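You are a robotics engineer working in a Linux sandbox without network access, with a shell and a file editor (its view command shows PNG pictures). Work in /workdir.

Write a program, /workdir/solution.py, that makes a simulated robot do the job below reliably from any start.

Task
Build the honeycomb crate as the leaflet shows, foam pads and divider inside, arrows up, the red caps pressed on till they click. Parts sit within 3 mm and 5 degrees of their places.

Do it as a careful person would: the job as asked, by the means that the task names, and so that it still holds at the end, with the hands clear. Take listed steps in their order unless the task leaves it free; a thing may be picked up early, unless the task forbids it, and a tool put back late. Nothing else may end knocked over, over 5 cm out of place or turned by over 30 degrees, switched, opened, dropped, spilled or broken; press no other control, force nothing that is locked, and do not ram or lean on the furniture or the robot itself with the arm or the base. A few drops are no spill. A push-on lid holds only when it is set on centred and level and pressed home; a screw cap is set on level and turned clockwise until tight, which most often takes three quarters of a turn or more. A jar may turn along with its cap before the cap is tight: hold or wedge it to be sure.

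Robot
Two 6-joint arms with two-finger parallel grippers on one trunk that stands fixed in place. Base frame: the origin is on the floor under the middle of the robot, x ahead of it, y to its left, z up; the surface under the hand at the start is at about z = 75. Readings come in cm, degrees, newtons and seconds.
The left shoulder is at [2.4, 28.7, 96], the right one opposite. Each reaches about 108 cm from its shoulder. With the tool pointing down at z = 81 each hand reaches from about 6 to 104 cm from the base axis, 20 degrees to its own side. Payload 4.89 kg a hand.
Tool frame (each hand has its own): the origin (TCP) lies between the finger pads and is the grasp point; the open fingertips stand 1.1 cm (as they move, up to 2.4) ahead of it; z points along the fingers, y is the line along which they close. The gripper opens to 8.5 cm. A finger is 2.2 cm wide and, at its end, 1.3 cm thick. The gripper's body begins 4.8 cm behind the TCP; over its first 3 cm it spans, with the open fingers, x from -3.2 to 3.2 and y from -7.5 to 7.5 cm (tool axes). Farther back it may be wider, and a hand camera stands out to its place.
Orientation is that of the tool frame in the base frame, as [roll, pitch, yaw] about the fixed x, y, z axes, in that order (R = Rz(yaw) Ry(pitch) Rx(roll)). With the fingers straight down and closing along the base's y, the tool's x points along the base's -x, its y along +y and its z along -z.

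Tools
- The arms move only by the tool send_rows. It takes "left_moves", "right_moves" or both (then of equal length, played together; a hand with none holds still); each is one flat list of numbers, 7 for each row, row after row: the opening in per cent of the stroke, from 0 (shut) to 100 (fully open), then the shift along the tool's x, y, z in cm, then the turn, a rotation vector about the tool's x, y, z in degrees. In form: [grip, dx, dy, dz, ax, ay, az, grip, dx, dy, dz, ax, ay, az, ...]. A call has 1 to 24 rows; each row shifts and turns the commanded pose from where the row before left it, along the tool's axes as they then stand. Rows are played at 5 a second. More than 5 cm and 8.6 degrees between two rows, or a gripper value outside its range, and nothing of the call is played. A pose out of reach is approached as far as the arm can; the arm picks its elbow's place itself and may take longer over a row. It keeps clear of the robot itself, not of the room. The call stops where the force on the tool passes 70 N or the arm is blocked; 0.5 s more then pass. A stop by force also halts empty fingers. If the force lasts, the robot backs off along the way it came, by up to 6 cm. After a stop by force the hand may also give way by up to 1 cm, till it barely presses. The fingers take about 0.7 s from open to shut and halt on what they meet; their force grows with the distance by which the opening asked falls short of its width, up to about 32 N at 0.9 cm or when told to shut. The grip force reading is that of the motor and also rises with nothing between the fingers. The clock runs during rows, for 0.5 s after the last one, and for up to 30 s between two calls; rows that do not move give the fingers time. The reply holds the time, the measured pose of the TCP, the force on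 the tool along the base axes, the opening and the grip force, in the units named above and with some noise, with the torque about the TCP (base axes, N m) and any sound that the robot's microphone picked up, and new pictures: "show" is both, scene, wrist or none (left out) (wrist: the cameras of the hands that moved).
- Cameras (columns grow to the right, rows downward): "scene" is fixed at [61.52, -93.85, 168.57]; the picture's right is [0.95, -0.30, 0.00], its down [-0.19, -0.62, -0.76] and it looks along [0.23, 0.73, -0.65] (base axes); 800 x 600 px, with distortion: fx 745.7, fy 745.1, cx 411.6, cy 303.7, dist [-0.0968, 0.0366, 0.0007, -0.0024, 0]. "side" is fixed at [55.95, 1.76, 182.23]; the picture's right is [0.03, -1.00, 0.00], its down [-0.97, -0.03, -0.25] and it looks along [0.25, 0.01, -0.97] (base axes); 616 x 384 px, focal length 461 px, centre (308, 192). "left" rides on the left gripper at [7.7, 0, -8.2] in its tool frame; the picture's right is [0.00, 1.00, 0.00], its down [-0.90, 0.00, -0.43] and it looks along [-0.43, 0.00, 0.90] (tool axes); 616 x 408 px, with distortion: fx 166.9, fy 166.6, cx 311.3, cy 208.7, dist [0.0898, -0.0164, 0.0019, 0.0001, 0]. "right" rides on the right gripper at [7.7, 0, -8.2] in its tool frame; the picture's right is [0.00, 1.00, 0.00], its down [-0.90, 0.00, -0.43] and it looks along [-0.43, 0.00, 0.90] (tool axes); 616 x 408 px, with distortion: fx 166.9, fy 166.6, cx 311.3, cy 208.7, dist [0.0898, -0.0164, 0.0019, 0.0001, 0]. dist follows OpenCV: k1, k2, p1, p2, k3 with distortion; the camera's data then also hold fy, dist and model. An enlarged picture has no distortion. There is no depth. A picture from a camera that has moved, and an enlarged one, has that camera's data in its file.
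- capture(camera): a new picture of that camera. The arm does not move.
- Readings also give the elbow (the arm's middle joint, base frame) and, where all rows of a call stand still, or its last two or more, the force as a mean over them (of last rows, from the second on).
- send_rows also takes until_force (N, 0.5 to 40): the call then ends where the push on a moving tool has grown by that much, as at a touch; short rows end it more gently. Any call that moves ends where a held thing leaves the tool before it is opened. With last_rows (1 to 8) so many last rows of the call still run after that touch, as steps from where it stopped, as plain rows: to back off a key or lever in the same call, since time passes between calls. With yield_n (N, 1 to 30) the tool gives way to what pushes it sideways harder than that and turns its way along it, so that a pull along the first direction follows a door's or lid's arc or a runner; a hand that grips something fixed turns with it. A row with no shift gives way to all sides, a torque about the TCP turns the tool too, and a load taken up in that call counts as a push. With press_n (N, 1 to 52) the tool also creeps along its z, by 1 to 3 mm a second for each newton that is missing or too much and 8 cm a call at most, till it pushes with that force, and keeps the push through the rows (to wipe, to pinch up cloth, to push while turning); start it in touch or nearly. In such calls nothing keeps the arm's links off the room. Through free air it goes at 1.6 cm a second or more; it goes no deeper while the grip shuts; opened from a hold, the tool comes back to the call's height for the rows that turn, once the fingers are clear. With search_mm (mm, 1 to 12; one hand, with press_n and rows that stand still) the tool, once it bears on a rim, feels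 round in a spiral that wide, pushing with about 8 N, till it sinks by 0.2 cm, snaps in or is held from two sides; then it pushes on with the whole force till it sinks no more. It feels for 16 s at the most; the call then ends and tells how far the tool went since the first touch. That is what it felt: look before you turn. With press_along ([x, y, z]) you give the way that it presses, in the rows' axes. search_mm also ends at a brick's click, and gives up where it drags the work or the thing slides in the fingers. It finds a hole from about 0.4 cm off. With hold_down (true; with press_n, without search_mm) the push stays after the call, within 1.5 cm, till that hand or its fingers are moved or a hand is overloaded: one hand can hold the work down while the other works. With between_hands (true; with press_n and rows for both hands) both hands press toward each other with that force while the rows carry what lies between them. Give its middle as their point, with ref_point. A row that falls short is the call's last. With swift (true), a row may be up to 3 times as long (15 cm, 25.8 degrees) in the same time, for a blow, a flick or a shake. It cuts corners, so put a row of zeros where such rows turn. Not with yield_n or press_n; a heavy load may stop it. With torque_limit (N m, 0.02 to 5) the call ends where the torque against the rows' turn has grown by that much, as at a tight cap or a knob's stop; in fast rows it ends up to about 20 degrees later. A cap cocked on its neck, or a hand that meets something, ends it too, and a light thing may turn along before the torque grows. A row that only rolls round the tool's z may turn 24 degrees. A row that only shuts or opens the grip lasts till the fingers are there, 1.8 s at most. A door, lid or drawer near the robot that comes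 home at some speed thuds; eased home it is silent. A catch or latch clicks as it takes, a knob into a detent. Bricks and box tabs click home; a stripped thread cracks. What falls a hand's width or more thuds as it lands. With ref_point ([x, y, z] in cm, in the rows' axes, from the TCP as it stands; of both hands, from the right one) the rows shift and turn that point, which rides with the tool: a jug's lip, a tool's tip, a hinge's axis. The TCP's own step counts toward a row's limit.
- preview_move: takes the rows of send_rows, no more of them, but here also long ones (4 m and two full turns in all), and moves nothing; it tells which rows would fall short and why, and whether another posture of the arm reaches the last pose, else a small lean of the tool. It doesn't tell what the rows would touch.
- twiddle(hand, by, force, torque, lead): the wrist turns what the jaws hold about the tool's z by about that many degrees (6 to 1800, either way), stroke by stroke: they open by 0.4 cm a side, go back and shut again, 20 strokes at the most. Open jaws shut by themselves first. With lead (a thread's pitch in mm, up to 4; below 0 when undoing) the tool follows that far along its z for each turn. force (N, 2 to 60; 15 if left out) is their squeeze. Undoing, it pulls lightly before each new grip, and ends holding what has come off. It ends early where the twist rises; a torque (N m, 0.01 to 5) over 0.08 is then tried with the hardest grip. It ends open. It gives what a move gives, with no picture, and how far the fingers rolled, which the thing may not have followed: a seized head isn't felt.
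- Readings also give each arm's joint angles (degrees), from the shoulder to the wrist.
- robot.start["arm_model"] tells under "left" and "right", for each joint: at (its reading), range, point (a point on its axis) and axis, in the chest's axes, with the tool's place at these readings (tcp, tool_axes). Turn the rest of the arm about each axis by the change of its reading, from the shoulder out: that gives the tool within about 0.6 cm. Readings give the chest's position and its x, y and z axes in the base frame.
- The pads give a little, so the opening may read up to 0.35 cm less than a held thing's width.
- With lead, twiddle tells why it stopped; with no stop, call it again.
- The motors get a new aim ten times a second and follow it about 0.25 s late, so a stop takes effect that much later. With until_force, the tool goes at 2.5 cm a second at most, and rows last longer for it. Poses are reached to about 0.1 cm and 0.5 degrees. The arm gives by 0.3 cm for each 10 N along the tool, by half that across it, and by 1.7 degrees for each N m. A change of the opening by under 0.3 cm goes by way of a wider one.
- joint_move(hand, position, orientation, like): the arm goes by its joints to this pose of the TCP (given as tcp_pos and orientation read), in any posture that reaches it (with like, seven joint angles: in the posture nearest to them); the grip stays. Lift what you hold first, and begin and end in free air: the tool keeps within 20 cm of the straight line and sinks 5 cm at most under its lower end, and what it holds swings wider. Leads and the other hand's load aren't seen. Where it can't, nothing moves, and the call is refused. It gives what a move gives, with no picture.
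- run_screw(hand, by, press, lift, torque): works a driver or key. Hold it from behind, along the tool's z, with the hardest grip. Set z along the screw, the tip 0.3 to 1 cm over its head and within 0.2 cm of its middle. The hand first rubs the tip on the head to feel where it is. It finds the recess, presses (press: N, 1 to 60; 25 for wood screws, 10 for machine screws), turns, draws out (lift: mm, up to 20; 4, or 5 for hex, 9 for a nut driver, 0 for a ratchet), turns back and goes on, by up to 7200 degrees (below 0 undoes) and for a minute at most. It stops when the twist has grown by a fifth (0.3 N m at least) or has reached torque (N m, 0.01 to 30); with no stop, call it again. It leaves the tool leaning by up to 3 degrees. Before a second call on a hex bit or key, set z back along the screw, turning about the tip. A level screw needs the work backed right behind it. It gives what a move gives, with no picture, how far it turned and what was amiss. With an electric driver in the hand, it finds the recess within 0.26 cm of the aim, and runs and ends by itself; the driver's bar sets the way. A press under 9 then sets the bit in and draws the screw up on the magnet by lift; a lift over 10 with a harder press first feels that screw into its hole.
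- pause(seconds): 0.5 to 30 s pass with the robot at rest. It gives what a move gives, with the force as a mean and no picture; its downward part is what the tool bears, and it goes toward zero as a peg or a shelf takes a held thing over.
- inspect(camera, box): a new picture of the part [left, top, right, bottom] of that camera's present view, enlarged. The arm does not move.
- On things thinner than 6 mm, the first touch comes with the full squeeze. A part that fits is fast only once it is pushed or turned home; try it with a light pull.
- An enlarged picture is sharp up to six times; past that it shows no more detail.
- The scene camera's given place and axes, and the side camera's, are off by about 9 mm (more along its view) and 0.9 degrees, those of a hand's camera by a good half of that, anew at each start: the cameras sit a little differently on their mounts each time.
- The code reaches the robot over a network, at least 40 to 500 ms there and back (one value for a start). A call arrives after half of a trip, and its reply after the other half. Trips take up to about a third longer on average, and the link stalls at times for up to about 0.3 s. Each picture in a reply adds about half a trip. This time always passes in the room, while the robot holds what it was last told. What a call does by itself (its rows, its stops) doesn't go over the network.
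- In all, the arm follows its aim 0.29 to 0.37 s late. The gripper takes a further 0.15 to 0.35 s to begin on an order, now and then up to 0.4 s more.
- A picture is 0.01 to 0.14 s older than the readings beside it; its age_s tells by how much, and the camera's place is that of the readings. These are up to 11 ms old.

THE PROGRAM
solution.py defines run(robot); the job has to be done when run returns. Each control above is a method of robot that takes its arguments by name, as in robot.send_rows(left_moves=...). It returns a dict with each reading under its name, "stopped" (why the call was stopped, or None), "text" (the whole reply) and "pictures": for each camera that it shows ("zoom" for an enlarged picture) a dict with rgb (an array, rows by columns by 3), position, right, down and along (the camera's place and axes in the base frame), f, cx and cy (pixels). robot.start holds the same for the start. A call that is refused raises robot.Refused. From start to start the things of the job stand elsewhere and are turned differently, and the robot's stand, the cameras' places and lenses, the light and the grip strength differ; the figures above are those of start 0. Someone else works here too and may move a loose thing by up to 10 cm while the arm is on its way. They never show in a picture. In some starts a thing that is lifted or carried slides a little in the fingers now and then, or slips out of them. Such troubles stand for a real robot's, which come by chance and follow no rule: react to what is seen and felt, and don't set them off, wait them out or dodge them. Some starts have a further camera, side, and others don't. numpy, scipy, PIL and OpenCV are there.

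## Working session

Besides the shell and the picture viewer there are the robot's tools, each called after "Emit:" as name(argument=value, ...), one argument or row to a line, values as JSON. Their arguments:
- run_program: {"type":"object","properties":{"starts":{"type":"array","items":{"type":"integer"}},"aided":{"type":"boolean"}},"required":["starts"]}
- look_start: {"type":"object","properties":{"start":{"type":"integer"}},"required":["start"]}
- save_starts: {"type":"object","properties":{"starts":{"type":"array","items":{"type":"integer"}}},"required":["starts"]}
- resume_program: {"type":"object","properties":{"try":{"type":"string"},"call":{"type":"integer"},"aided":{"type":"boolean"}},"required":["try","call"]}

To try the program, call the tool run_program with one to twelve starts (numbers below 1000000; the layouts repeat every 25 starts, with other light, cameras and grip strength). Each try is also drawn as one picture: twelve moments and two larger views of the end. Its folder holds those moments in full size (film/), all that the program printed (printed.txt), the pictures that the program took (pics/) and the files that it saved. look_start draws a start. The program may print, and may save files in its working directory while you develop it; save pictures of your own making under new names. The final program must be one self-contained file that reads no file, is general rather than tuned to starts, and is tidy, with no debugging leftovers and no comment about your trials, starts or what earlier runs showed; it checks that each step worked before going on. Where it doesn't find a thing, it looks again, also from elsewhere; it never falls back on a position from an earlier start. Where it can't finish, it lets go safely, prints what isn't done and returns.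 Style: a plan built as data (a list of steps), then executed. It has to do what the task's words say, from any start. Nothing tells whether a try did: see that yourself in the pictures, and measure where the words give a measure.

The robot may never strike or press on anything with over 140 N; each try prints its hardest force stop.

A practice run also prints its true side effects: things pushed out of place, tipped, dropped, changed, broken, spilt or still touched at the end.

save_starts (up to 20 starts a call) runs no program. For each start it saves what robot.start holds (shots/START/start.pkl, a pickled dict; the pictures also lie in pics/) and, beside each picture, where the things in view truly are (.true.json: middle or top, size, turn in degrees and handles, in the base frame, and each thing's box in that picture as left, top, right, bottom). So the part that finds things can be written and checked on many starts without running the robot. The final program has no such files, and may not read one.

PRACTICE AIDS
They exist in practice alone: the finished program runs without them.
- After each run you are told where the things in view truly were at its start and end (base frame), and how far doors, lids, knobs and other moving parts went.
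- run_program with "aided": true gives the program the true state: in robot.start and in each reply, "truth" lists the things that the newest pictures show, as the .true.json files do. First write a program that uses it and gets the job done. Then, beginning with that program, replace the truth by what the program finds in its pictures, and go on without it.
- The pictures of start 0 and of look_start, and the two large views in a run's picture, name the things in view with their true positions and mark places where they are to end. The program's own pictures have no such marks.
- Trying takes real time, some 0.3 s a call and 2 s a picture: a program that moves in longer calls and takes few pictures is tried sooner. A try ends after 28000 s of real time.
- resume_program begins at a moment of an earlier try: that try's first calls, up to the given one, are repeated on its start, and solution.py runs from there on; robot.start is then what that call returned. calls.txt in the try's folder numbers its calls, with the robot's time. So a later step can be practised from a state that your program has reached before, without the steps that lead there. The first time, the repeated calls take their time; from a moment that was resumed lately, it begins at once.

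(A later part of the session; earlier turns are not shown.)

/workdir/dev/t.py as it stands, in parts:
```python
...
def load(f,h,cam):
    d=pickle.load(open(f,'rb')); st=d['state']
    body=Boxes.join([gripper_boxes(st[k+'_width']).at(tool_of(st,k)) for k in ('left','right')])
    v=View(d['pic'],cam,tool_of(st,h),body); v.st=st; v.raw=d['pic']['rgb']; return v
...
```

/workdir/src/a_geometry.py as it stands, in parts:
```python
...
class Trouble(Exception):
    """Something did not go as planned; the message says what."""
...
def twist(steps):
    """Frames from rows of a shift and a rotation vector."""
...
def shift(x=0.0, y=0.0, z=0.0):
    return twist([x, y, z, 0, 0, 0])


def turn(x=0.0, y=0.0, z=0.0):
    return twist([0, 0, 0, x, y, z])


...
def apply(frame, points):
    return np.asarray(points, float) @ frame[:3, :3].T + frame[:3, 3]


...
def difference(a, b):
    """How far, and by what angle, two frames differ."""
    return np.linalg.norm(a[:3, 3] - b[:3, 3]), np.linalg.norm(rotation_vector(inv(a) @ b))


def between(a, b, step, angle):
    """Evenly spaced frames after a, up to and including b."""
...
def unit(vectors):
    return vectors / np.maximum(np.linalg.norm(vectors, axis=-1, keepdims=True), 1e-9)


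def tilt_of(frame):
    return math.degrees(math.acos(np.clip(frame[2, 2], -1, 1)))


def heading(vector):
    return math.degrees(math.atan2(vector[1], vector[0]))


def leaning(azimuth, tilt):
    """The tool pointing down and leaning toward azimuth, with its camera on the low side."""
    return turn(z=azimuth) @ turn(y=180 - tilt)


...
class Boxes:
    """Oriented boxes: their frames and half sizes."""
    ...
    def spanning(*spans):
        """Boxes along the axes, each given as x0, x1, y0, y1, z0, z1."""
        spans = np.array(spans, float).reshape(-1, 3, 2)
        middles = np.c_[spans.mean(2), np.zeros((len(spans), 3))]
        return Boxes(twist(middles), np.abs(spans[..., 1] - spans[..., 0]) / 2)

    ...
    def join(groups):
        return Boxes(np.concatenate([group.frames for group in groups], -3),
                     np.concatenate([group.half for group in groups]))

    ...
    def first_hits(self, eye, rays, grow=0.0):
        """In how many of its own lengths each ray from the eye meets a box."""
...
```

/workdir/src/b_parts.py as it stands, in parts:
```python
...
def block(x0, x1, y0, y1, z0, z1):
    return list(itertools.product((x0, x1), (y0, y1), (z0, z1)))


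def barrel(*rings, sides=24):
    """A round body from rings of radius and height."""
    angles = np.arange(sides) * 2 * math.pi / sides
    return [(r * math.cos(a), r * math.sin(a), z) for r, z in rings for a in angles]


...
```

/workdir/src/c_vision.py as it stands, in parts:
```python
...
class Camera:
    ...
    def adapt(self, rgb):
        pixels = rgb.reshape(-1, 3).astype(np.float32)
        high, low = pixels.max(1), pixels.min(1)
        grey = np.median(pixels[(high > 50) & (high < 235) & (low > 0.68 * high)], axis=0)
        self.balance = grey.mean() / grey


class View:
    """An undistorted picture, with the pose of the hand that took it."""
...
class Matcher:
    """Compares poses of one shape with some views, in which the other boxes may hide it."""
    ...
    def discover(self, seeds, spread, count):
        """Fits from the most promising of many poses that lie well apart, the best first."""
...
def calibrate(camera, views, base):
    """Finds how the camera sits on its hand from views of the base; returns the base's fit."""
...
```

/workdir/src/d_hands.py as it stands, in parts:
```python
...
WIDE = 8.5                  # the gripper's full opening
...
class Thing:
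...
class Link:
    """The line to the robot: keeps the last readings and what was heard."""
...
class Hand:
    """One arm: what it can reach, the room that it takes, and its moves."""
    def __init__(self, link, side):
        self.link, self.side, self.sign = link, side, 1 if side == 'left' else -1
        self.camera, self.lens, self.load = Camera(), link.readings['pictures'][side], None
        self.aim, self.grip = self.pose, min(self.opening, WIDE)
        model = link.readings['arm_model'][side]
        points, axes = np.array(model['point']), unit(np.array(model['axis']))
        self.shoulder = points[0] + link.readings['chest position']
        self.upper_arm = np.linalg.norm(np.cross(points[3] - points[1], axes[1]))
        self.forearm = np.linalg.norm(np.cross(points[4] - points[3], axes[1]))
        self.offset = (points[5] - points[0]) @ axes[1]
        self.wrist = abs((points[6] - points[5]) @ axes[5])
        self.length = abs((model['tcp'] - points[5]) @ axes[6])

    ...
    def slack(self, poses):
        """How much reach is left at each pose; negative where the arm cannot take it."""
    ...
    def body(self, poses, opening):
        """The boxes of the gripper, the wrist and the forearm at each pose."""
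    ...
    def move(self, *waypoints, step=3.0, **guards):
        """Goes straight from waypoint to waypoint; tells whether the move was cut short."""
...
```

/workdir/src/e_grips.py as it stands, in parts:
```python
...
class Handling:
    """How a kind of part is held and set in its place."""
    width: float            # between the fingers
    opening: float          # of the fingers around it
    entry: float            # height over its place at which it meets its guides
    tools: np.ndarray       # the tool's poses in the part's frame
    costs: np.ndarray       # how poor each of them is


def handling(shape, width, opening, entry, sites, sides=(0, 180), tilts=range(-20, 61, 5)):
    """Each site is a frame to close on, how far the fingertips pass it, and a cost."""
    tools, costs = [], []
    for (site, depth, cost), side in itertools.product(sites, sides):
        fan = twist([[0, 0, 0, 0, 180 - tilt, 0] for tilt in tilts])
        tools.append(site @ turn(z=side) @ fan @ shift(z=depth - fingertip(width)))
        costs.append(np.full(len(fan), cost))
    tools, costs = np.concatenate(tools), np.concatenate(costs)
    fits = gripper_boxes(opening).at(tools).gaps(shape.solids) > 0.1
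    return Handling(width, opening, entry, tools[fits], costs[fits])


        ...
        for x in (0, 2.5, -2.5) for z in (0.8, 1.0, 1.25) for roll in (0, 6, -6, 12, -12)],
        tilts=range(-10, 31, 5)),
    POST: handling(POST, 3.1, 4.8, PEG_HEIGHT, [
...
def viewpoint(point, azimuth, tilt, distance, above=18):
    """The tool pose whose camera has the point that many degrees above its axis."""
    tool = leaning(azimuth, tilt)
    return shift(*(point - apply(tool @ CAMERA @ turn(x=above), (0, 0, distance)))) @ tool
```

```bash
cd /workdir; python3 - <<'E'
p='src/e_grips.py'; s=open(p).read()
s=s.replace("""    entry: float            # height over its place at which it meets its guides
""","""    entry: float            # height over its place at which it meets its guides
    drop: float             # height over its place at which it is let go
""")
s=s.replace("def handling(shape, width, opening, entry, sites, sides=(0, 180), tilts=range(-20, 61, 5)):","def handling(shape, width, opening, entry, sites, sides=(0, 180), tilts=range(-20, 61, 5), drop=0):")
s=s.replace("Handling(width, opening, entry, tools[fits], costs[fits])","Handling(width, opening, entry, drop, tools[fits], costs[fits])")
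s=s.replace("tilts=range(-10, 31, 5)),","tilts=range(-10, 31, 5), drop=0.5),")
open(p,'w').write(s)
E
cat > src/f_cell.py <<'E'
# ---------------------------------------------------------------- the work cell: ways and looks

BENCH_GUESS = 75.0
TALLEST = 14.0              # no part on the bench stands higher
ROOM_ON_THE_LEFT = 53.0     # from the base to the room's wall
APPROACH = 2.5              # a part pauses this far above its guides, to be looked at


def resting(shape, centre, extent, floor, step):
    """Poses of a shape that stands on the floor, on a grid around the centre."""
    xs, ys = (np.arange(-half, half + step, step) for half in extent)
    count = 1 if shape is CAP else round(6.3 * shape.radius / shape.turns / step / 1.3)
    count = 12 if shape is POST else count
    yaws = np.arange(count) * 360 / shape.turns / count
    x, y, yaw = (grid.ravel() for grid in np.meshgrid(xs + centre[0], ys + centre[1], yaws))
    return twist(np.c_[x, y, 0 * x + floor, 0 * x, 0 * x, yaw]).astype(np.float32)


def around(point, radius, height=0.0):
    """Points that outline a round region, for the framing of a picture."""
    return np.array(barrel((radius, -height / 2), (radius, height / 2), sides=8)) + point


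class Cell:
    """What is known of the bench, and how the hands get about over it and look at it."""

    def __init__(self, robot):
        self.link = Link(robot)
        self.hands = [Hand(self.link, side) for side in ('left', 'right')]
        self.base, self.things, self.fixtures = None, [], []
        self.bench = BENCH_GUESS

    def other(self, hand):
        return self.hands[hand is self.hands[0]]

    def nearer_hand(self, point):
        return min(self.hands, key=lambda hand: np.linalg.norm(hand.shoulder - point))

    def solids(self, *without):
        things = [thing for thing in [self.base, *self.things] if thing and thing not in without]
        return self.fixtures + [thing.boxes for thing in things
                                if thing.state in ('loose', 'built')]

    def obstacles(self, hand, *without, blind=False):
        """All that the hand must not touch; blind keeps it above any part that may be anywhere."""
        room = [(30, 200, -150, 150, 0, self.bench + blind * TALLEST)]
        if self.base:
            room += [(-50, 200, self.base.pose[1, 3] + ROOM_ON_THE_LEFT, 150, 0, 200)]
        arms = [self.other(hand).boxes] if blind is not None else []
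        return Boxes.join([Boxes.spanning(*room), *arms, *self.solids(*without)])

    def clearance(self, hand, poses, obstacles, openings, load=None):
        gaps = np.min([hand.body(poses, opening).gaps(obstacles) for opening in openings], axis=0)
        if load:
            gaps = np.minimum(gaps, load.thing.shape.solids.at(poses @ load.hold).gaps(obstacles))
        return np.where(hand.slack(poses) > 0, gaps, -9.0)

    def route(self, hand, goal, opening, blind):
        """Waypoints that lead up, over and down to the goal, in reach and well clear of all."""
        obstacles = self.obstacles(hand, blind=blind)
        openings = [hand.opening] if hand.load else {round(hand.opening, 1), opening}

        def gaps(poses):
            return self.clearance(hand, poses, obstacles, openings, hand.load)

        def column(pose):
            poses = twist(np.outer(np.arange(0, 30, 1.5), (0, 0, 1, 0, 0, 0))) @ pose
            room = gaps(poses)
            passable = np.cumprod(room >= min(0.2, room[0] - 0.05)).astype(bool)
            return poses[passable], room[passable]

        def least_gap(waypoints):
            legs = [between(a, b, 1.5, 4.0) for a, b in zip(waypoints, waypoints[1:])]
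            poses = np.concatenate([waypoints[:1], *legs])
            return gaps(poses).min() if hand.slack(poses).min() > 0 else -9.0

        def detour(a, b):
            middle = (a[:3, 3] + b[:3, 3]) / 2 + RANDOM.uniform((-22, -12, -3), (3, 12, 14))
            azimuth = heading(middle - hand.shoulder) + RANDOM.uniform(-60, 60)
            return [a, shift(*middle) @ leaning(azimuth, RANDOM.uniform(0, 35)), b]

        rise, fall = column(hand.pose), column(goal)
        for margin in (2.0, 1.2, 0.6):
            starts, ends = (poses[room >= margin] for poses, room in (rise, fall))
            pairs = sorted(([a, b] for a in starts for b in ends),
                           key=lambda pair: pair[0][2, 3] + pair[1][2, 3]
                           + np.linalg.norm(pair[0][:3, 3] - pair[1][:3, 3]))
            detours = [detour(*pairs[i]) for i in RANDOM.integers(len(pairs) or 1, size=80)
                       if pairs]
            for waypoints in pairs + detours:
                if least_gap(waypoints) >= margin:
                    return waypoints + [goal]
        raise Trouble('there is no free way for the hand')

    def travel(self, hand, goal, opening=WIDE, blind=False):
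        if max(difference(hand.pose, goal)) < 0.7 and (hand.load or hand.grip == opening):
            return
        waypoints = self.route(hand, goal, opening, blind)
        if not hand.load:
            hand.grip = opening
        if hand.move(*waypoints):
            raise Trouble(f'the {hand.side} hand was stopped on its way')

    def park(self, hand, blind=False):
        self.travel(hand, shift(52, 32 * hand.sign, self.bench + 33) @ leaning(0, 0), blind=blind)

    def watch(self, hand, blind=False):
        """Stands the hand back to its own side, with its camera on the crate."""
        crate = apply(self.base.pose, (0, 0, WALL_HEIGHT))
        self.travel(hand, viewpoint(crate, -55 * hand.sign, 42, 46, above=6), blind=blind)

    def picture(self, hand, points):
        return hand.picture(points, Boxes.join([arm.boxes for arm in self.hands]))

    def look(self, point, radius, count, blind=False, without=()):
        """Views of a region from sides that differ as much as reach and the way of sight allow."""
        hand = self.nearer_hand(point)
        self.watch(self.other(hand), blind)
        near = max(19.0, 1.4 * radius)
        poses = np.array([viewpoint(point, azimuth, tilt, distance)
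                          for azimuth in range(-120, 121, 20) for tilt in (-10, 5, 20, 35)
                          for distance in (near, near + 6, near + 13)])
        poses = poses[self.clearance(hand, poses, self.obstacles(hand, blind=blind), [WIDE]) > 2.5]
        eyes = (poses @ CAMERA)[:, :3, 3]
        spots = around(point + UP, radius / 2)[::2]
        solids = Boxes.join(self.solids(*without))
        merit = np.array([(solids.first_hits(eye, spots - eye) > 1).mean() for eye in eyes])
        merit -= 0.015 * np.linalg.norm(eyes - point, axis=1) + RANDOM.uniform(0, 0.1, len(eyes))
        rays = unit(eyes - point)
        novelty, views = 0.8 * rays[:, 2], []
        for _ in range(min(count + 3, len(poses))):
            best = np.argmax(merit + novelty)
            spread = np.minimum(np.linalg.norm(rays - rays[best], axis=1), 0.8)
            novelty = np.minimum(novelty, spread) if views else spread
            merit[best] = -9
            try:
                self.travel(hand, poses[best], blind=blind)
            except Trouble:
                continue
            views.append(self.picture(hand, around(point, radius, min(radius, 12))))
            if len(views) == count:
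                return views
        raise Trouble('there is no place to look from')

    def find_base(self):
        """Finds the base, and calibrates both cameras on it."""
        for hand in self.hands:
            self.park(hand, blind=True)
        for ahead, aside, hand in itertools.product((72, 55), (8, 30), self.hands):
            spot = np.array([ahead, aside * hand.sign, self.bench])
            self.travel(hand, viewpoint(spot, 0, 12, 40), blind=True)
            view = self.picture(hand, np.zeros((0, 3)))
            seeds = resting(BASE, spot, (25, 40), self.bench + DECK_HEIGHT, 1.5)
            fit = Matcher(BASE, [view]).discover(seeds, (2, 2, 2, 0, 0, 8), 4)[0]
            if fit.good and fit.edges > 0.75:
                break
            self.park(hand, blind=True)
        else:
            raise Trouble('the base is not to be seen')
        pose = fit.pose @ turn(z=180 * (fit.pose[1, 0] < 0))
        found = []
        for hand in (hand, self.other(hand)):
            found.append(self.calibrate_on(hand, pose))
            pose = found[-1]
            self.park(hand, blind=True)
        if difference(*found)[0] > 0.3:
            raise Trouble('the two cameras do not agree on where the base is')
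        pose = between(*found, np.inf, difference(*found)[1] / 1.5 + 1e-9)[0]
        self.base, self.bench = Thing(BASE, pose, pose, 'built'), pose[2, 3] - DECK_HEIGHT

    def calibrate_on(self, hand, base):
        stations = [(0, 25, 24), (-75, 28, 24), (-95, 0, 24), (-30, -12, 27), (0, 3, 27),
                    (75, 0, 24), (60, 18, 25)]
        deck = apply(base, block(-14, 14, -10.7, 10.7, -1, 1))
        views = []
        for azimuth, tilt, distance in stations:
            pose = viewpoint(base[:3, 3], azimuth * hand.sign, tilt, distance, above=20)
            try:
                self.travel(hand, pose, blind=True)
            except Trouble:
                continue
            views.append(self.picture(hand, deck))
        fit = calibrate(hand.camera, views, base) if len(views) > 3 else None
        if not fit or fit.edges < 0.7:
            raise Trouble(f'the {hand.side} camera cannot be calibrated on the base')
        return fit.pose

    def overlaps(self, shape, pose):
        known = [thing.boxes for thing in [self.base, *self.things] if thing.state != 'lost']
        return shape.solids.at(pose).gaps(Boxes.join(known))[0] < -0.4

    def spot_parts(self, shape, views, centre, extent, count):
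        """Up to count parts of a shape that stand in the region as they do at the start."""
        held_up = shape is POST or shape in BOARDS
        step = {LID: 1.5, PAD: 1.2, POST: 0.9}.get(shape, 0.7)
        seeds = resting(shape, centre, extent, self.bench + held_up * HOLDER_HEIGHT, step)
        spread = (step * 1.3, step * 1.3, 0, 0, 0, {CAP: 0, POST: 25}.get(shape, 8))
        found = []
        for fit in Matcher(shape, views, self.solids()).discover(seeds, spread, 6 * count + 4):
            if fit.good and len(found) < count and not self.overlaps(shape, fit.pose):
                found.append(Thing(shape, fit.pose, fit.pose))
                self.things.append(found[-1])
        return found

    def find_parts(self, needed):
        """Looks over the bench on both sides of the base till all the needed parts are found."""
        def missing(shape):
            return needed.count(shape) - sum(thing.shape is shape for thing in self.things)

        centre = np.r_[self.base.pose[:2, 3], self.bench + 2]
        stations = [(10, 30), (17, 3), (3, -28), (0, 22), (20, -15), (22, 30), (-4, -30), (5, -45)]
        for ahead, aside in stations:
            if any(map(missing, needed)):
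                point = centre + (ahead, aside, 0)
                views = self.look(point, 19, 3, blind=True)
                for shape in (LID, PAD, CAP, POST, LONG_WALL, SHORT_WALL, DIVIDER):
                    if missing(shape):
                        self.spot_parts(shape, views, point, (17, 15), missing(shape))
        lacking = sorted({shape.name for shape in needed if missing(shape)})
        if lacking:
            raise Trouble(f'not found on the bench: {", ".join(lacking)}')
        for thing in self.things:
            if thing.shape is POST:
                spans = (-3, 3, -3, 3, -HOLDER_HEIGHT, 0), (-0.5, 0.5, -0.5, 0.5, 0, PEG_HEIGHT)
            elif thing.shape in BOARDS:
                spans = ((-11, 11, -2, 2, -HOLDER_HEIGHT, 0), (-9, 9, 0.6, 1.1, 0, 1.5),
                         (-9, 9, -0.6, -1.1, 0, 1.5))
            else:
                continue
            self.fixtures.append(Boxes.spanning(*spans).at(thing.pose))


E
cat > src/z_tmp.py <<'E'
def run(robot):
    cell = Cell(robot)
    cell.find_base()
    cell.find_parts([PAD]*2+[POST]*4+[CAP]*4+[LID,DIVIDER]+[LONG_WALL,SHORT_WALL]*2)
E
cat > dev/wrap.py <<'E'

# ======================= development wrapper (not part of the final program)
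import pickle as _pk, time as _tm, traceback as _tb
np.set_printoptions(precision=2,suppress=True,linewidth=170)
class _D: views=[]; fits=[]; n=0; truth=None; t0=_tm.process_time(); cell=None
def _show(T): return np.r_[T[:3,3],Rotation.from_matrix(T[:3,:3]).as_euler('xyz',degrees=True)]
class _Robot:
    def __init__(s,r): s.r=r; s.start=r.start
    def __getattr__(s,name):
        def call(**kw):
            out=getattr(s.r,name)(**kw); _D.n+=1
            if name=='inspect': _D.truth=out.get('truth')
            if name=='send_rows':
                h='left' if 'left_moves' in kw else 'right'
                heard=[l for l in out['text'].split('\n') if l.startswith('heard')]
                F=np.array(out[h+'_ft_force'])
                _D.log.write(f"{_D.n} t={out['clock']} {h} rows={len(kw[h+'_moves'])//7} {kw.get('until_force','')} p={out[h+'_tcp_pos']} o={out[h+'_orientation']} w={out[h+'_width']} F={F} {out['stopped'] or ''} {heard or ''}\n"); _D.log.flush()
                if heard or (out['stopped'] and 'until_force' not in kw) or np.linalg.norm(F)>20: print(f'  #{_D.n}',h,out[h+'_tcp_pos'],F,(out['stopped'] or '')[:70],heard)
            return out
        return call
_vi=View.__init__
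def _view_init(self,picture,camera,tool,body):
    _vi(self,picture,camera,tool,body); self.id=len(_D.views); self.truth=_D.truth
    _D.views.append(dict(pic={k:v for k,v in picture.items() if k!='rgb'},tool=tool,body=(body.frames,body.half),balance=camera.balance,error=camera.error.copy(),truth=_D.truth,call=_D.n,side=[h.side for h in _D.cell.hands if h.camera is camera][0]))
    cv2.imwrite(f'v{self.id}.png',picture['rgb'][:,:,::-1])
View.__init__=_view_init
_ci=Cell.__init__
def _cell_init(self,robot): _D.cell=self; _ci(self,robot)
Cell.__init__=_cell_init
_NAMES={'post':'corner post','cap':'corner cap','pad':'foam pad','lid':'crate lid','divider':'white divider'}
def _err(shape,pose,views):
    c=apply(pose,shape.middle); ts=[]
    for v in views:
        t=v.truth or []; t=t['things'] if isinstance(t,dict) else t
        ts+=[x for x in t if x['name']==_NAMES.get(shape.name,shape.name)]
    if not ts: return ''
    t=min(ts,key=lambda t:np.linalg.norm(c-t['centre'])); return f"err {c-t['centre']} tilt {tilt_of(pose):.1f}/{t['tilt']}"
_mi=Matcher.__init__
def _m_init(self,shape,views,others=()): _mi(self,shape,views,others); self.others=others
Matcher.__init__=_m_init
_mf=Matcher.fit; _md=Matcher.discover
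def _rec(self,kind,f,**kw):
    _D.fits.append(dict(kind=kind,shape=self.shape.name,views=[v.id for v in self.views],errors=[v.camera.error.copy() for v in self.views],others=[(b.frames,b.half) for b in self.others],result=f.pose,edges=f.edges,colour=f.colour,call=_D.n,**kw))
    _D.log.write(f'   fit{len(_D.fits)-1} {kind} {self.shape.name} v{[v.id for v in self.views]} {_show(f.pose)} e={f.edges:.2f} c={f.colour:.2f} {_err(self.shape,f.pose,self.views)}\n')
def _m_fit(self,pose,spread,pivot=None,tries=1500):
    f=_mf(self,pose,spread,pivot,tries)
    if not getattr(self,'quiet',0): _rec(self,'fit',f,pose=pose,spread=spread,pivot=pivot,tries=tries)
    return f
def _m_disc(self,seeds,spread,count):
    self.quiet=1; fs=_md(self,seeds,spread,count); self.quiet=0
    for f in fs[:6]:
        if f is fs[0] or f.good: _rec(self,'discover',f,spread=spread)
    return fs
Matcher.fit=_m_fit; Matcher.discover=_m_disc
_run=run
def run(robot):
    _D.log=open('log.txt','w')
    try: _run(_Robot(robot))
    except Exception: print(_tb.format_exc()[-1500:])
    finally:
        c=_D.cell
        _pk.dump(dict(views=_D.views,fits=_D.fits,cams={h.side:(h.camera.error,h.camera.balance) for h in c.hands},base=c.base.pose if c.base else None,things=[(t.shape.name,t.pose,t.home,t.state) for t in c.things]),open('rec.pkl','wb'))
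        print('calls',_D.n,'pictures',len(_D.views),'cpu',round(_tm.process_time()-_D.t0),'clock',c.link.readings['clock'])
E
cat > dev/build.sh <<'E'
#!/bin/bash
cd /workdir
if [ "$1" = final ]; then cat src/[a-z]_*.py > solution.py; else cat src/[a-z]_*.py dev/wrap.py > solution.py; fi
python3 -c "import ast;ast.parse(open('solution.py').read())" && wc -l solution.py
E
chmod +x dev/build.sh
python3 - <<'E'
p='/workdir/src/d_hands.py'; s=open(p).read()
s=s.replace("""        self.aim, self.grip = self.pose""","""        self.camera.adapt(self.lens['rgb'])
        self.aim, self.grip = self.pose""")
open(p,'w').write(s)
p='/workdir/src/f_cell.py'; s=open(p).read()
s=s.replace("""        arms = [self.other(hand).boxes] if blind is not None else []
        return Boxes.join([Boxes.spanning(*room), *arms, *self.solids(*without)])""","""        return Boxes.join([Boxes.spanning(*room), self.other(hand).boxes, *self.solids(*without)])""")
open(p,'w').write(s)
E
dev/build.sh
```

```text
1190 solution.py
```

Emit:
run_program(
  starts=[0,8],
  aided=true,
)

```text
start 0: the program ran to its end; ended at 146 s after 43 calls; force stops 0; side effects: none; picture: runs/012_start0/film.png
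truly, at the start (base frame, cm): corner post middle [90.5, -16.0, 82.1], turned -90.0 degrees; corner post middle [90.5, -20.0, 82.1], turned 0.0 degrees; corner post middle [89.5, -25.0, 82.1], turned 90.0 degrees; corner post middle [89.5, -31.0, 82.1], turned 180.0 degrees; short wall middle [66.4, -24.5, 80.8], turned -90.0 degrees; short wall middle [69.7, -24.5, 80.8], turned -90.0 degrees; white divider middle [73.0, -24.5, 80.0], turned -90.0 degrees; long wall middle [76.3, -24.5, 80.8], turned -90.0 degrees; long wall middle [79.6, -24.5, 80.8], turned -90.0 degrees; foam pad middle [89.0, 31.0, 76.0], turned -90.0 degrees; foam pad middle [97.9, 31.8, 76.0], turned -91.0 degrees; crate lid middle [75.2, 37.7, 77.2], turned -89.0 degrees; corner cap middle [91.2, 17.8, 75.9], turned -25.0 degrees; corner cap middle [91.8, 8.1, 75.9], turned -12.0 degrees; corner cap middle [91.0, 1.1, 75.9], turned 27.0 degrees; corner cap middle [93.0, -4.8, 75.9], turned 6.0 degrees
truly, at the end (base frame, cm): corner post middle [90.5, -16.0, 82.1], turned -90.0 degrees; corner post middle [90.5, -20.0, 82.1], turned 0.0 degrees; corner post middle [89.5, -25.0, 82.1], turned 90.0 degrees; corner post middle [89.5, -31.0, 82.1], turned 180.0 degrees; short wall middle [66.4, -24.5, 80.8], turned -90.0 degrees; short wall middle [69.7, -24.5, 80.8], turned -90.0 degrees; white divider middle [73.0, -24.5, 80.0], turned -90.0 degrees; long wall middle [76.3, -24.5, 80.8], turned -90.0 degrees; long wall middle [79.6, -24.5, 80.8], turned -90.0 degrees; foam pad middle [89.0, 31.0, 76.0], turned -90.0 degrees; foam pad middle [97.9, 31.8, 76.0], turned -91.0 degrees; crate lid middle [75.2, 37.7, 77.2], turned -89.0 degrees; corner cap middle [91.2, 17.8, 75.9], turned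 -25.0 degrees; corner cap middle [91.8, 8.1, 75.9], turned -12.0 degrees; corner cap middle [91.0, 1.1, 75.9], turned 27.0 degrees; corner cap middle [93.0, -4.8, 75.9], turned 6.0 degrees
Traceback (most recent call last):
  File "solution.py", line 1185, in run
    try: _run(_Robot(robot))
         ~~~~^^^^^^^^^^^^^^^
  File "solution.py", line 1127, in run
    cell.find_parts([PAD]*2+[POST]*4+[CAP]*4+[LID,DIVIDER]+[LONG_WALL,SHORT_WALL]*2)
    ~~~~~~~~~~~~~~~^^^^^^^^^^^^^^^^^^^^^^^^^^^^^^^^^^^^^^^^^^^^^^^^^^^^^^^^^^^^^^^^^
  File "solution.py", line 1106, in find_parts
    views = self.look(point, 19, 3, blind=True)
  File "solution.py", line 1009, in look
    self.watch(self.other(hand), blind)
    ~~~~~~~~~~^^^^^^^^^^^^^^^^^^^^^^^^^
  File "solution.py", line 1001, in watch
    self.travel(hand, viewpoint(crate, -55 * hand.sign, 42, 46, above=6), blind=blind)
    ~~~~~~~~~~~^^^^^^^^^^^^^^^^^^^^^^^^^^^^^^^^^^^^^^^^^^^^^^^^^^^^^^^^^^^^^^^^^^^^^^^
  File "solution.py", line 989, in travel
    waypoints = self.route(hand, goal, opening, blind)
  File "solution.py", line 984, in route
    raise Trouble('there is no free way for the hand')
<run_path>.Trouble: there is no free way for the hand

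calls 43 pictures 19 cpu 96 clock 145.1

start 8: the program ran to its end; ended at 144 s after 43 calls; force stops 0; side effects: none; picture: runs/012_start8/film.png
truly, at the start (base frame, cm): corner post middle [90.5, -16.0, 82.1], turned -90.0 degrees; corner post middle [90.5, -20.0, 82.1], turned 0.0 degrees; corner post middle [89.5, -25.0, 82.1], turned 90.0 degrees; corner post middle [89.5, -31.0, 82.1], turned 180.0 degrees; short wall middle [66.4, -24.5, 80.8], turned -90.0 degrees; short wall middle [69.7, -24.5, 80.8], turned -90.0 degrees; white divider middle [73.0, -24.5, 80.0], turned -90.0 degrees; long wall middle [76.3, -24.5, 80.8], turned -90.0 degrees; long wall middle [79.6, -24.5, 80.8], turned -90.0 degrees; foam pad middle [88.8, 30.4, 76.0], turned -92.0 degrees; foam pad middle [99.1, 31.7, 76.0], turned -74.0 degrees; crate lid middle [72.7, 36.7, 77.2], turned -83.0 degrees; corner cap middle [89.7, 12.7, 75.9], turned 6.0 degrees; corner cap middle [94.6, 10.5, 75.9], turned -14.0 degrees; corner cap middle [92.4, 1.3, 75.9], turned -16.0 degrees; corner cap middle [89.6, -5.9, 75.9], turned 0.0 degrees
truly, at the end (base frame, cm): corner post middle [90.5, -16.0, 82.1], turned -90.0 degrees; corner post middle [90.5, -20.0, 82.1], turned 0.0 degrees; corner post middle [89.5, -25.0, 82.1], turned 90.0 degrees; corner post middle [89.5, -31.0, 82.1], turned 180.0 degrees; short wall middle [66.4, -24.5, 80.8], turned -90.0 degrees; short wall middle [69.7, -24.5, 80.8], turned -90.0 degrees; white divider middle [73.0, -24.5, 80.0], turned -90.0 degrees; long wall middle [76.3, -24.5, 80.8], turned -90.0 degrees; long wall middle [79.6, -24.5, 80.8], turned -90.0 degrees; foam pad middle [88.8, 30.4, 76.0], turned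 -92.0 degrees; foam pad middle [99.1, 31.7, 76.0], turned -74.0 degrees; crate lid middle [72.7, 36.7, 77.2], turned -83.0 degrees; corner cap middle [89.7, 12.7, 75.9], turned 6.0 degrees; corner cap middle [94.6, 10.5, 75.9], turned -14.0 degrees; corner cap middle [92.4, 1.3, 75.9], turned -16.0 degrees; corner cap middle [89.6, -5.9, 75.9], turned 0.0 degrees
Traceback (most recent call last):
  File "solution.py", line 1185, in run
    try: _run(_Robot(robot))
         ~~~~^^^^^^^^^^^^^^^
  File "solution.py", line 1127, in run
    cell.find_parts([PAD]*2+[POST]*4+[CAP]*4+[LID,DIVIDER]+[LONG_WALL,SHORT_WALL]*2)
    ~~~~~~~~~~~~~~~^^^^^^^^^^^^^^^^^^^^^^^^^^^^^^^^^^^^^^^^^^^^^^^^^^^^^^^^^^^^^^^^^
  File "solution.py", line 1106, in find_parts
    views = self.look(point, 19, 3, blind=True)
  File "solution.py", line 1009, in look
    self.watch(self.other(hand), blind)
    ~~~~~~~~~~^^^^^^^^^^^^^^^^^^^^^^^^^
  File "solution.py", line 1001, in watch
    self.travel(hand, viewpoint(crate, -55 * hand.sign, 42, 46, above=6), blind=blind)
    ~~~~~~~~~~~^^^^^^^^^^^^^^^^^^^^^^^^^^^^^^^^^^^^^^^^^^^^^^^^^^^^^^^^^^^^^^^^^^^^^^^
  File "solution.py", line 989, in travel
    waypoints = self.route(hand, goal, opening, blind)
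  File "solution.py", line 984, in route
    raise Trouble('there is no free way for the hand')
<run_path>.Trouble: there is no free way for the hand

calls 43 pictures 19 cpu 95 clock 143.5
```

```bash
cd /workdir && wc -l src/*.py dev/*.py && cat dev/build.sh && cat src/a_geometry.py src/b_parts.py
```

```text
  147 src/a_geometry.py
  173 src/b_parts.py
  302 src/c_vision.py
  183 src/d_hands.py
   87 src/e_grips.py
  231 src/f_cell.py
    4 src/z_tmp.py
   50 dev/kin.py
   76 dev/lib0.py
   81 dev/lib1.py
   28 dev/meas1.py
  112 dev/mech1.py
  120 dev/mech2.py
   11 dev/mont.py
   71 dev/t.py
   68 dev/vis0.py
   63 dev/wrap.py
 1807 total
#!/bin/bash
cd /workdir
if [ "$1" = final ]; then cat src/[a-z]_*.py > solution.py; else cat src/[a-z]_*.py dev/wrap.py > solution.py; fi
python3 -c "import ast;ast.parse(open('solution.py').read())" && wc -l solution.py
"""Builds the honeycomb crate: pads, posts, divider, walls, lid and caps, in the leaflet's order.

The parts are found by fitting their drawn shapes to the pictures of the hand cameras, which are
first calibrated on the crate's base. Lengths are in cm, angles in degrees, forces in N.
"""
import itertools
import math
from dataclasses import dataclass, field
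from functools import cached_property

import cv2
import numpy as np
from scipy.ndimage import gaussian_filter1d
from scipy.optimize import least_squares
from scipy.spatial import ConvexHull
from scipy.spatial.transform import Rotation

RANDOM = np.random.default_rng(0)
UP = np.array([0.0, 0.0, 1.0])
SIGNS = list(itertools.product((1, -1), repeat=2))


class Trouble(Exception):
    """Something did not go as planned; the message says what."""


# ---------------------------------------------------------------- frames and boxes

def twist(steps):
    """Frames from rows of a shift and a rotation vector."""
    steps = np.asarray(steps, float)
    out = np.tile(np.eye(4), steps.shape[:-1] + (1, 1))
    out[..., :3, 3] = steps[..., :3]
    turns = Rotation.from_rotvec(steps[..., 3:].reshape(-1, 3), degrees=True)
    out[..., :3, :3] = turns.as_matrix().reshape(out[..., :3, :3].shape)
    return out


def shift(x=0.0, y=0.0, z=0.0):
    return twist([x, y, z, 0, 0, 0])


def turn(x=0.0, y=0.0, z=0.0):
    return twist([0, 0, 0, x, y, z])


def inv(frames):
    return np.linalg.inv(frames)


def apply(frame, points):
    return np.asarray(points, float) @ frame[:3, :3].T + frame[:3, 3]


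def rotation_vector(frame):
    return Rotation.from_matrix(frame[:3, :3]).as_rotvec(degrees=True)


def difference(a, b):
    """How far, and by what angle, two frames differ."""
    return np.linalg.norm(a[:3, 3] - b[:3, 3]), np.linalg.norm(rotation_vector(inv(a) @ b))


def between(a, b, step, angle):
    """Evenly spaced frames after a, up to and including b."""
    length, swing = difference(a, b)
    count = max(1, math.ceil(max(length / step, swing / angle)))
    share = np.arange(1, count + 1)[:, None] / count
    out = a @ twist(share * np.r_[0, 0, 0, rotation_vector(inv(a) @ b)])
    out[:, :3, 3] = a[:3, 3] + share * (b[:3, 3] - a[:3, 3])
    return out


def unit(vectors):
    return vectors / np.maximum(np.linalg.norm(vectors, axis=-1, keepdims=True), 1e-9)


def tilt_of(frame):
    return math.degrees(math.acos(np.clip(frame[2, 2], -1, 1)))


def heading(vector):
    return math.degrees(math.atan2(vector[1], vector[0]))


def leaning(azimuth, tilt):
    """The tool pointing down and leaning toward azimuth, with its camera on the low side."""
    return turn(z=azimuth) @ turn(y=180 - tilt)


@dataclass
class Boxes:
    """Oriented boxes: their frames and half sizes."""
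    frames: np.ndarray
    half: np.ndarray

    @staticmethod
    def spanning(*spans):
        """Boxes along the axes, each given as x0, x1, y0, y1, z0, z1."""
        spans = np.array(spans, float).reshape(-1, 3, 2)
        middles = np.c_[spans.mean(2), np.zeros((len(spans), 3))]
        return Boxes(twist(middles), np.abs(spans[..., 1] - spans[..., 0]) / 2)

    @staticmethod
    def join(groups):
        return Boxes(np.concatenate([group.frames for group in groups], -3),
                     np.concatenate([group.half for group in groups]))

    def at(self, poses):
        return Boxes(poses[..., None, :, :] @ self.frames, self.half)

    def corners(self):
        signs = np.array(list(itertools.product((1, -1), repeat=3)))
        local = self.half[:, None] * signs
        return (local @ self.frames[:, :3, :3].swapaxes(1, 2) + self.frames[:, None, :3, 3])

    def gaps(self, other, far=5.0):
        """For each pose of these boxes, a lower bound of their distance from the others."""
        frames = self.frames.reshape(-1, len(self.half), 4, 4)
        extent = np.einsum('pbij,bj->pbi', np.abs(frames[..., :3, :3]), self.half)
        other_extent = np.einsum('bij,bj->bi', np.abs(other.frames[:, :3, :3]), other.half)
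        apart = np.abs(frames[:, :, None, :3, 3] - other.frames[:, :3, 3])
        pose, i, j = np.nonzero((apart - extent[:, :, None] - other_extent).max(-1) < far)
        a, b = frames[pose, i], other.frames[j]
        axes_a, axes_b = a[:, :3, :3].swapaxes(1, 2), b[:, :3, :3].swapaxes(1, 2)
        crossed = np.cross(axes_a[:, :, None], axes_b[:, None]).reshape(-1, 9, 3)
        axes = np.concatenate([axes_a, axes_b, unit(crossed)], 1)
        gap = np.abs(axes @ (b[:, :3, 3:] - a[:, :3, 3:]))
        gap -= np.abs(axes @ a[:, :3, :3]) @ self.half[i][..., None]
        gap -= np.abs(axes @ b[:, :3, :3]) @ other.half[j][..., None]
        gap[np.linalg.norm(axes, axis=2) < 0.5] = -np.inf
        out = np.full(len(frames), far)
        np.minimum.at(out, pose, gap.max((1, 2), initial=-np.inf))
        return out

    def first_hits(self, eye, rays, grow=0.0):
        """In how many of its own lengths each ray from the eye meets a box."""
        nearest = np.full(len(rays), np.inf)
        for frame, half in zip(self.frames, self.half + grow):
            start = (eye - frame[:3, 3]) @ frame[:3, :3]
            along = frame[:3, :3].T @ rays.T + 1e-12
            one, two = (-half - start)[:, None] / along, (half - start)[:, None] / along
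            enter, leave = np.minimum(one, two).max(0), np.maximum(one, two).min(0)
            nearest = np.where((0 < enter) & (enter < leave), np.minimum(nearest, enter), nearest)
        return nearest


# ---------------------------------------------------------------- the kit

DECK_HEIGHT = 5.3           # top of the base above the bench
HOLDER_HEIGHT = 0.8         # the rack's and the post holder's floor above the bench
PEG_X, PEG_Y = 10.5, 7.2    # the pegs, from the middle of the base
PEG_HEIGHT = 2.4
RAIL_HEIGHT = 1.6
WALL_HEIGHT = 9.95
PIN_TOP = 12.7
LID_THICKNESS = 1.5
PAD_OFFSET = 3.7


def block(x0, x1, y0, y1, z0, z1):
    return list(itertools.product((x0, x1), (y0, y1), (z0, z1)))


def barrel(*rings, sides=24):
    """A round body from rings of radius and height."""
    angles = np.arange(sides) * 2 * math.pi / sides
    return [(r * math.cos(a), r * math.sin(a), z) for r, z in rings for a in angles]


def outline(corners, normal):
    """The lines of a figure that is drawn on a face."""
    return [(a, b, normal) for a, b in zip(corners, corners[1:] + corners[:1])]


def square(x, y, half, z):
    return [(x + i * half, y + j * half, z) for i, j in ((1, 1), (-1, 1), (-1, -1), (1, -1))]


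class Shape:
    """A kind of part: points on its edges and faces to see it by, and boxes to keep clear of."""

    def __init__(self, name, colour, bodies, solids, spacing, lines=(), turns=2):
        self.name, self.colour, self.turns = name, colour, turns
        self.solids = Boxes.spanning(*solids)
        self.hulls = [ConvexHull(np.array(body, float)) for body in bodies]
        self.vertices = np.concatenate([hull.points for hull in self.hulls])
        low, high = self.vertices.min(0), self.vertices.max(0)
        self.middle, self.size = (low + high) / 2, high - low
        self.radius = np.linalg.norm(self.size) / 2
        edges = [edge for hull in self.hulls for edge in self.edges_of(hull)]
        edges += [(np.array(a), np.array(b), normal, normal, True) for a, b, normal in lines]
        samples = []
        for a, b, left, right, sharp in edges:
            count = max(1, round(np.linalg.norm(b - a) / spacing))
            samples += [np.r_[a + (b - a) * (i + 0.5) / count, unit(b - a), left, right, sharp]
                        for i in range(count)]
        samples = RANDOM.permutation(samples)
        self.points, self.along, self.left, self.right = np.split(samples[:, :12], 4, axis=1)
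        self.sharp = samples[:, 12] > 0
        self.skin, self.normals = self.skin_of(self.hulls[0], 48)

    @staticmethod
    def edges_of(hull):
        for face, neighbours in enumerate(hull.neighbors):
            for other in neighbours[neighbours > face]:
                left, right = hull.equations[[face, other], :3]
                if left @ right < 0.9999:
                    a, b = hull.points[np.intersect1d(*hull.simplices[[face, other]])]
                    yield a, b, left, right, left @ right < 0.4

    @staticmethod
    def skin_of(hull, count):
        corners = hull.points[hull.simplices]
        sides = corners[:, 1:] - corners[:, :1]
        area = np.linalg.norm(np.cross(sides[:, 0], sides[:, 1]), axis=1)
        faces = np.searchsorted(area.cumsum(), (np.arange(count) + 0.5) / count * area.sum())
        faces = RANDOM.permutation(faces)
        points = np.einsum('nk,nkj->nj', RANDOM.dirichlet((1, 1, 1), count), corners[faces])
        return points, hull.equations[faces, :3]

    def hides(self, eye, points):
        """Which of its own points the shape hides from an eye given in its own frame."""
        hidden = np.zeros(len(points), bool)
        for hull in self.hulls:
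            normals, offsets = hull.equations[:, :3], hull.equations[:, 3] + 0.02
            rate = (points - eye) @ normals.T + 1e-12
            cross = -(normals @ eye + offsets) / rate
            enter = np.where(rate < 0, cross, 0).max(1)
            hidden |= enter < np.where(rate > 0, cross, 1).min(1).clip(max=1)
        return hidden


def make_base():
    pegs = [(x * PEG_X - 0.54, x * PEG_X + 0.54, y * PEG_Y - 0.54, y * PEG_Y + 0.54, 0, 2.0)
            for x, y in SIGNS]
    rails = [(-7, 7, 0.57 * side, 0.86 * side, 0, 1.25) for side in (1, -1)]
    bodies = [block(-12.5, 12.5, -9.2, 9.2, -0.02, 0)]
    bodies += [block(*rail) + block(-7, 7, 0.94 * rail[3], rail[3], 0, RAIL_HEIGHT)
               for rail in rails]
    bodies += [block(*peg) + square(x * PEG_X, y * PEG_Y, 0.32, PEG_HEIGHT)
               for peg, (x, y) in zip(pegs, SIGNS)]
    solids = [(-12.5, 12.5, -9.2, 9.2, -DECK_HEIGHT, 0), (-14, 14, -10.7, 10.7, -DECK_HEIGHT, -3)]
    solids += rails + [peg[:5] + (PEG_HEIGHT,) for peg in pegs]
    return Shape('base', 'card', bodies, solids, 0.6)


def make_post():
    """Its channels open toward +x and +y."""
    core = (-1, 1, -1, 1, 0, WALL_HEIGHT)
    bodies = [block(*core), barrel((0.5, WALL_HEIGHT), (0.5, 12.2), (0.28, PIN_TOP), sides=16)]
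    for side in (1, -1):
        section = [(0.6, 0), (0.85, 0), (0.85, WALL_HEIGHT), (0.78, WALL_HEIGHT), (0.6, 9.35)]
        flange = [(out, side * across, z) for out in (1, 2.1) for across, z in section]
        bodies += [flange, [(y, x, z) for x, y, z in flange]]
    solids = [core, (-0.5, 0.5, -0.5, 0.5, WALL_HEIGHT, PIN_TOP),
              (1, 2.1, -0.85, 0.85, 0, WALL_HEIGHT), (-0.85, 0.85, 1, 2.1, 0, WALL_HEIGHT)]
    return Shape('post', 'blue', bodies, solids, 0.6, turns=1)


def make_board(name, colour, length, height):
    span = (-length / 2, length / 2, -0.5, 0.5, 0, height)
    return Shape(name, colour, [block(*span)], [span], 0.5)


def make_lid():
    plate = (-12.5, 12.5, -9.2, 9.2, 0, LID_THICKNESS)
    handle = (-6, 6, -2, 2, LID_THICKNESS, 4.5)
    holes = [line for x, y in SIGNS
             for line in outline(square(x * PEG_X, y * PEG_Y, 0.62, LID_THICKNESS), UP)]
    return Shape('lid', 'card', [block(*plate), block(*handle)], [plate, handle], 0.6, holes)


def make_pad():
    plan = [(6.85, 2.42), (7.65, 2.18), (7.98, 1.15)]
    rings = [(0.2, 0.0), (0.0, 0.25), (0.0, 1.75), (0.2, 2.0)]
    body = [(i * (x - inset), j * (y - inset), z)
            for x, y in plan for inset, z in rings for i, j in SIGNS]
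    shape = Shape('pad', 'white', [body], [(-8, 8, -2.4, 2.4, 0, 2)], 0.4)
    shape.sharp[:] = False
    return shape


def make_cap():
    body = barrel((1.4, 0), (1.4, 1.72), (1.32, 1.8))
    return Shape('cap', 'red', [body], [(-1.3, 1.3, -1.3, 1.3, 0, 1.8)], 0.25, turns=24)


BASE, POST, LID, PAD, CAP = make_base(), make_post(), make_lid(), make_pad(), make_cap()
DIVIDER = make_board('divider', 'pale', 19.6, 8.5)
LONG_WALL = make_board('long wall', 'card', 18.9, WALL_HEIGHT)
SHORT_WALL = make_board('short wall', 'card', 12.3, WALL_HEIGHT)
BOARDS = (DIVIDER, LONG_WALL, SHORT_WALL)


# ---------------------------------------------------------------- the robot's body

CAMERA = shift(7.7, 0, -8.2) @ turn(y=-25.47) @ turn(z=90)


def fingertip(opening):
    """How far the fingertips stand ahead of the TCP."""
    return math.sqrt(5.7 ** 2 - (opening / 2 - 0.6) ** 2) - 3.3


def gripper_boxes(opening):
    face, tip = opening / 2, fingertip(opening)
    swing = math.degrees(math.asin((face - 0.6) / 5.7))
    finger = Boxes.join([
        Boxes.spanning((-1.1, 1.1, face, face + 0.72, tip - 3.75, tip),
                       (-0.9, 0.9, face, face + 1.3, tip - 3.75, tip - 0.9),
                       (-1.4, 1.4, face, face + 3.1, tip - 5.0, tip - 3.35),
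                       (-1.4, 1.4, 4.3, 7.5, -9, -3.4)),
        Boxes.spanning((-1.8, 1.8, -0.5, 0.6, 0, 6)).at(shift(0, 1.32, -7.2) @ turn(x=-swing))])
    body = Boxes.spanning((-2, 2, -3.4, 3.4, -5.9, -4.8), (-3.2, 3.2, -4.3, 4.3, -8, -5.9),
                          (-3.7, 3.7, -3.7, 3.7, -29, -8), (-5.6, 0, -2, 2, -12.3, -8.1))
    housing = Boxes.spanning((-2.3, 2.3, -1.3, 1.3, -3.2, -0.2)).at(CAMERA)
    return Boxes.join([finger, finger.at(turn(z=180)), body, housing])
```

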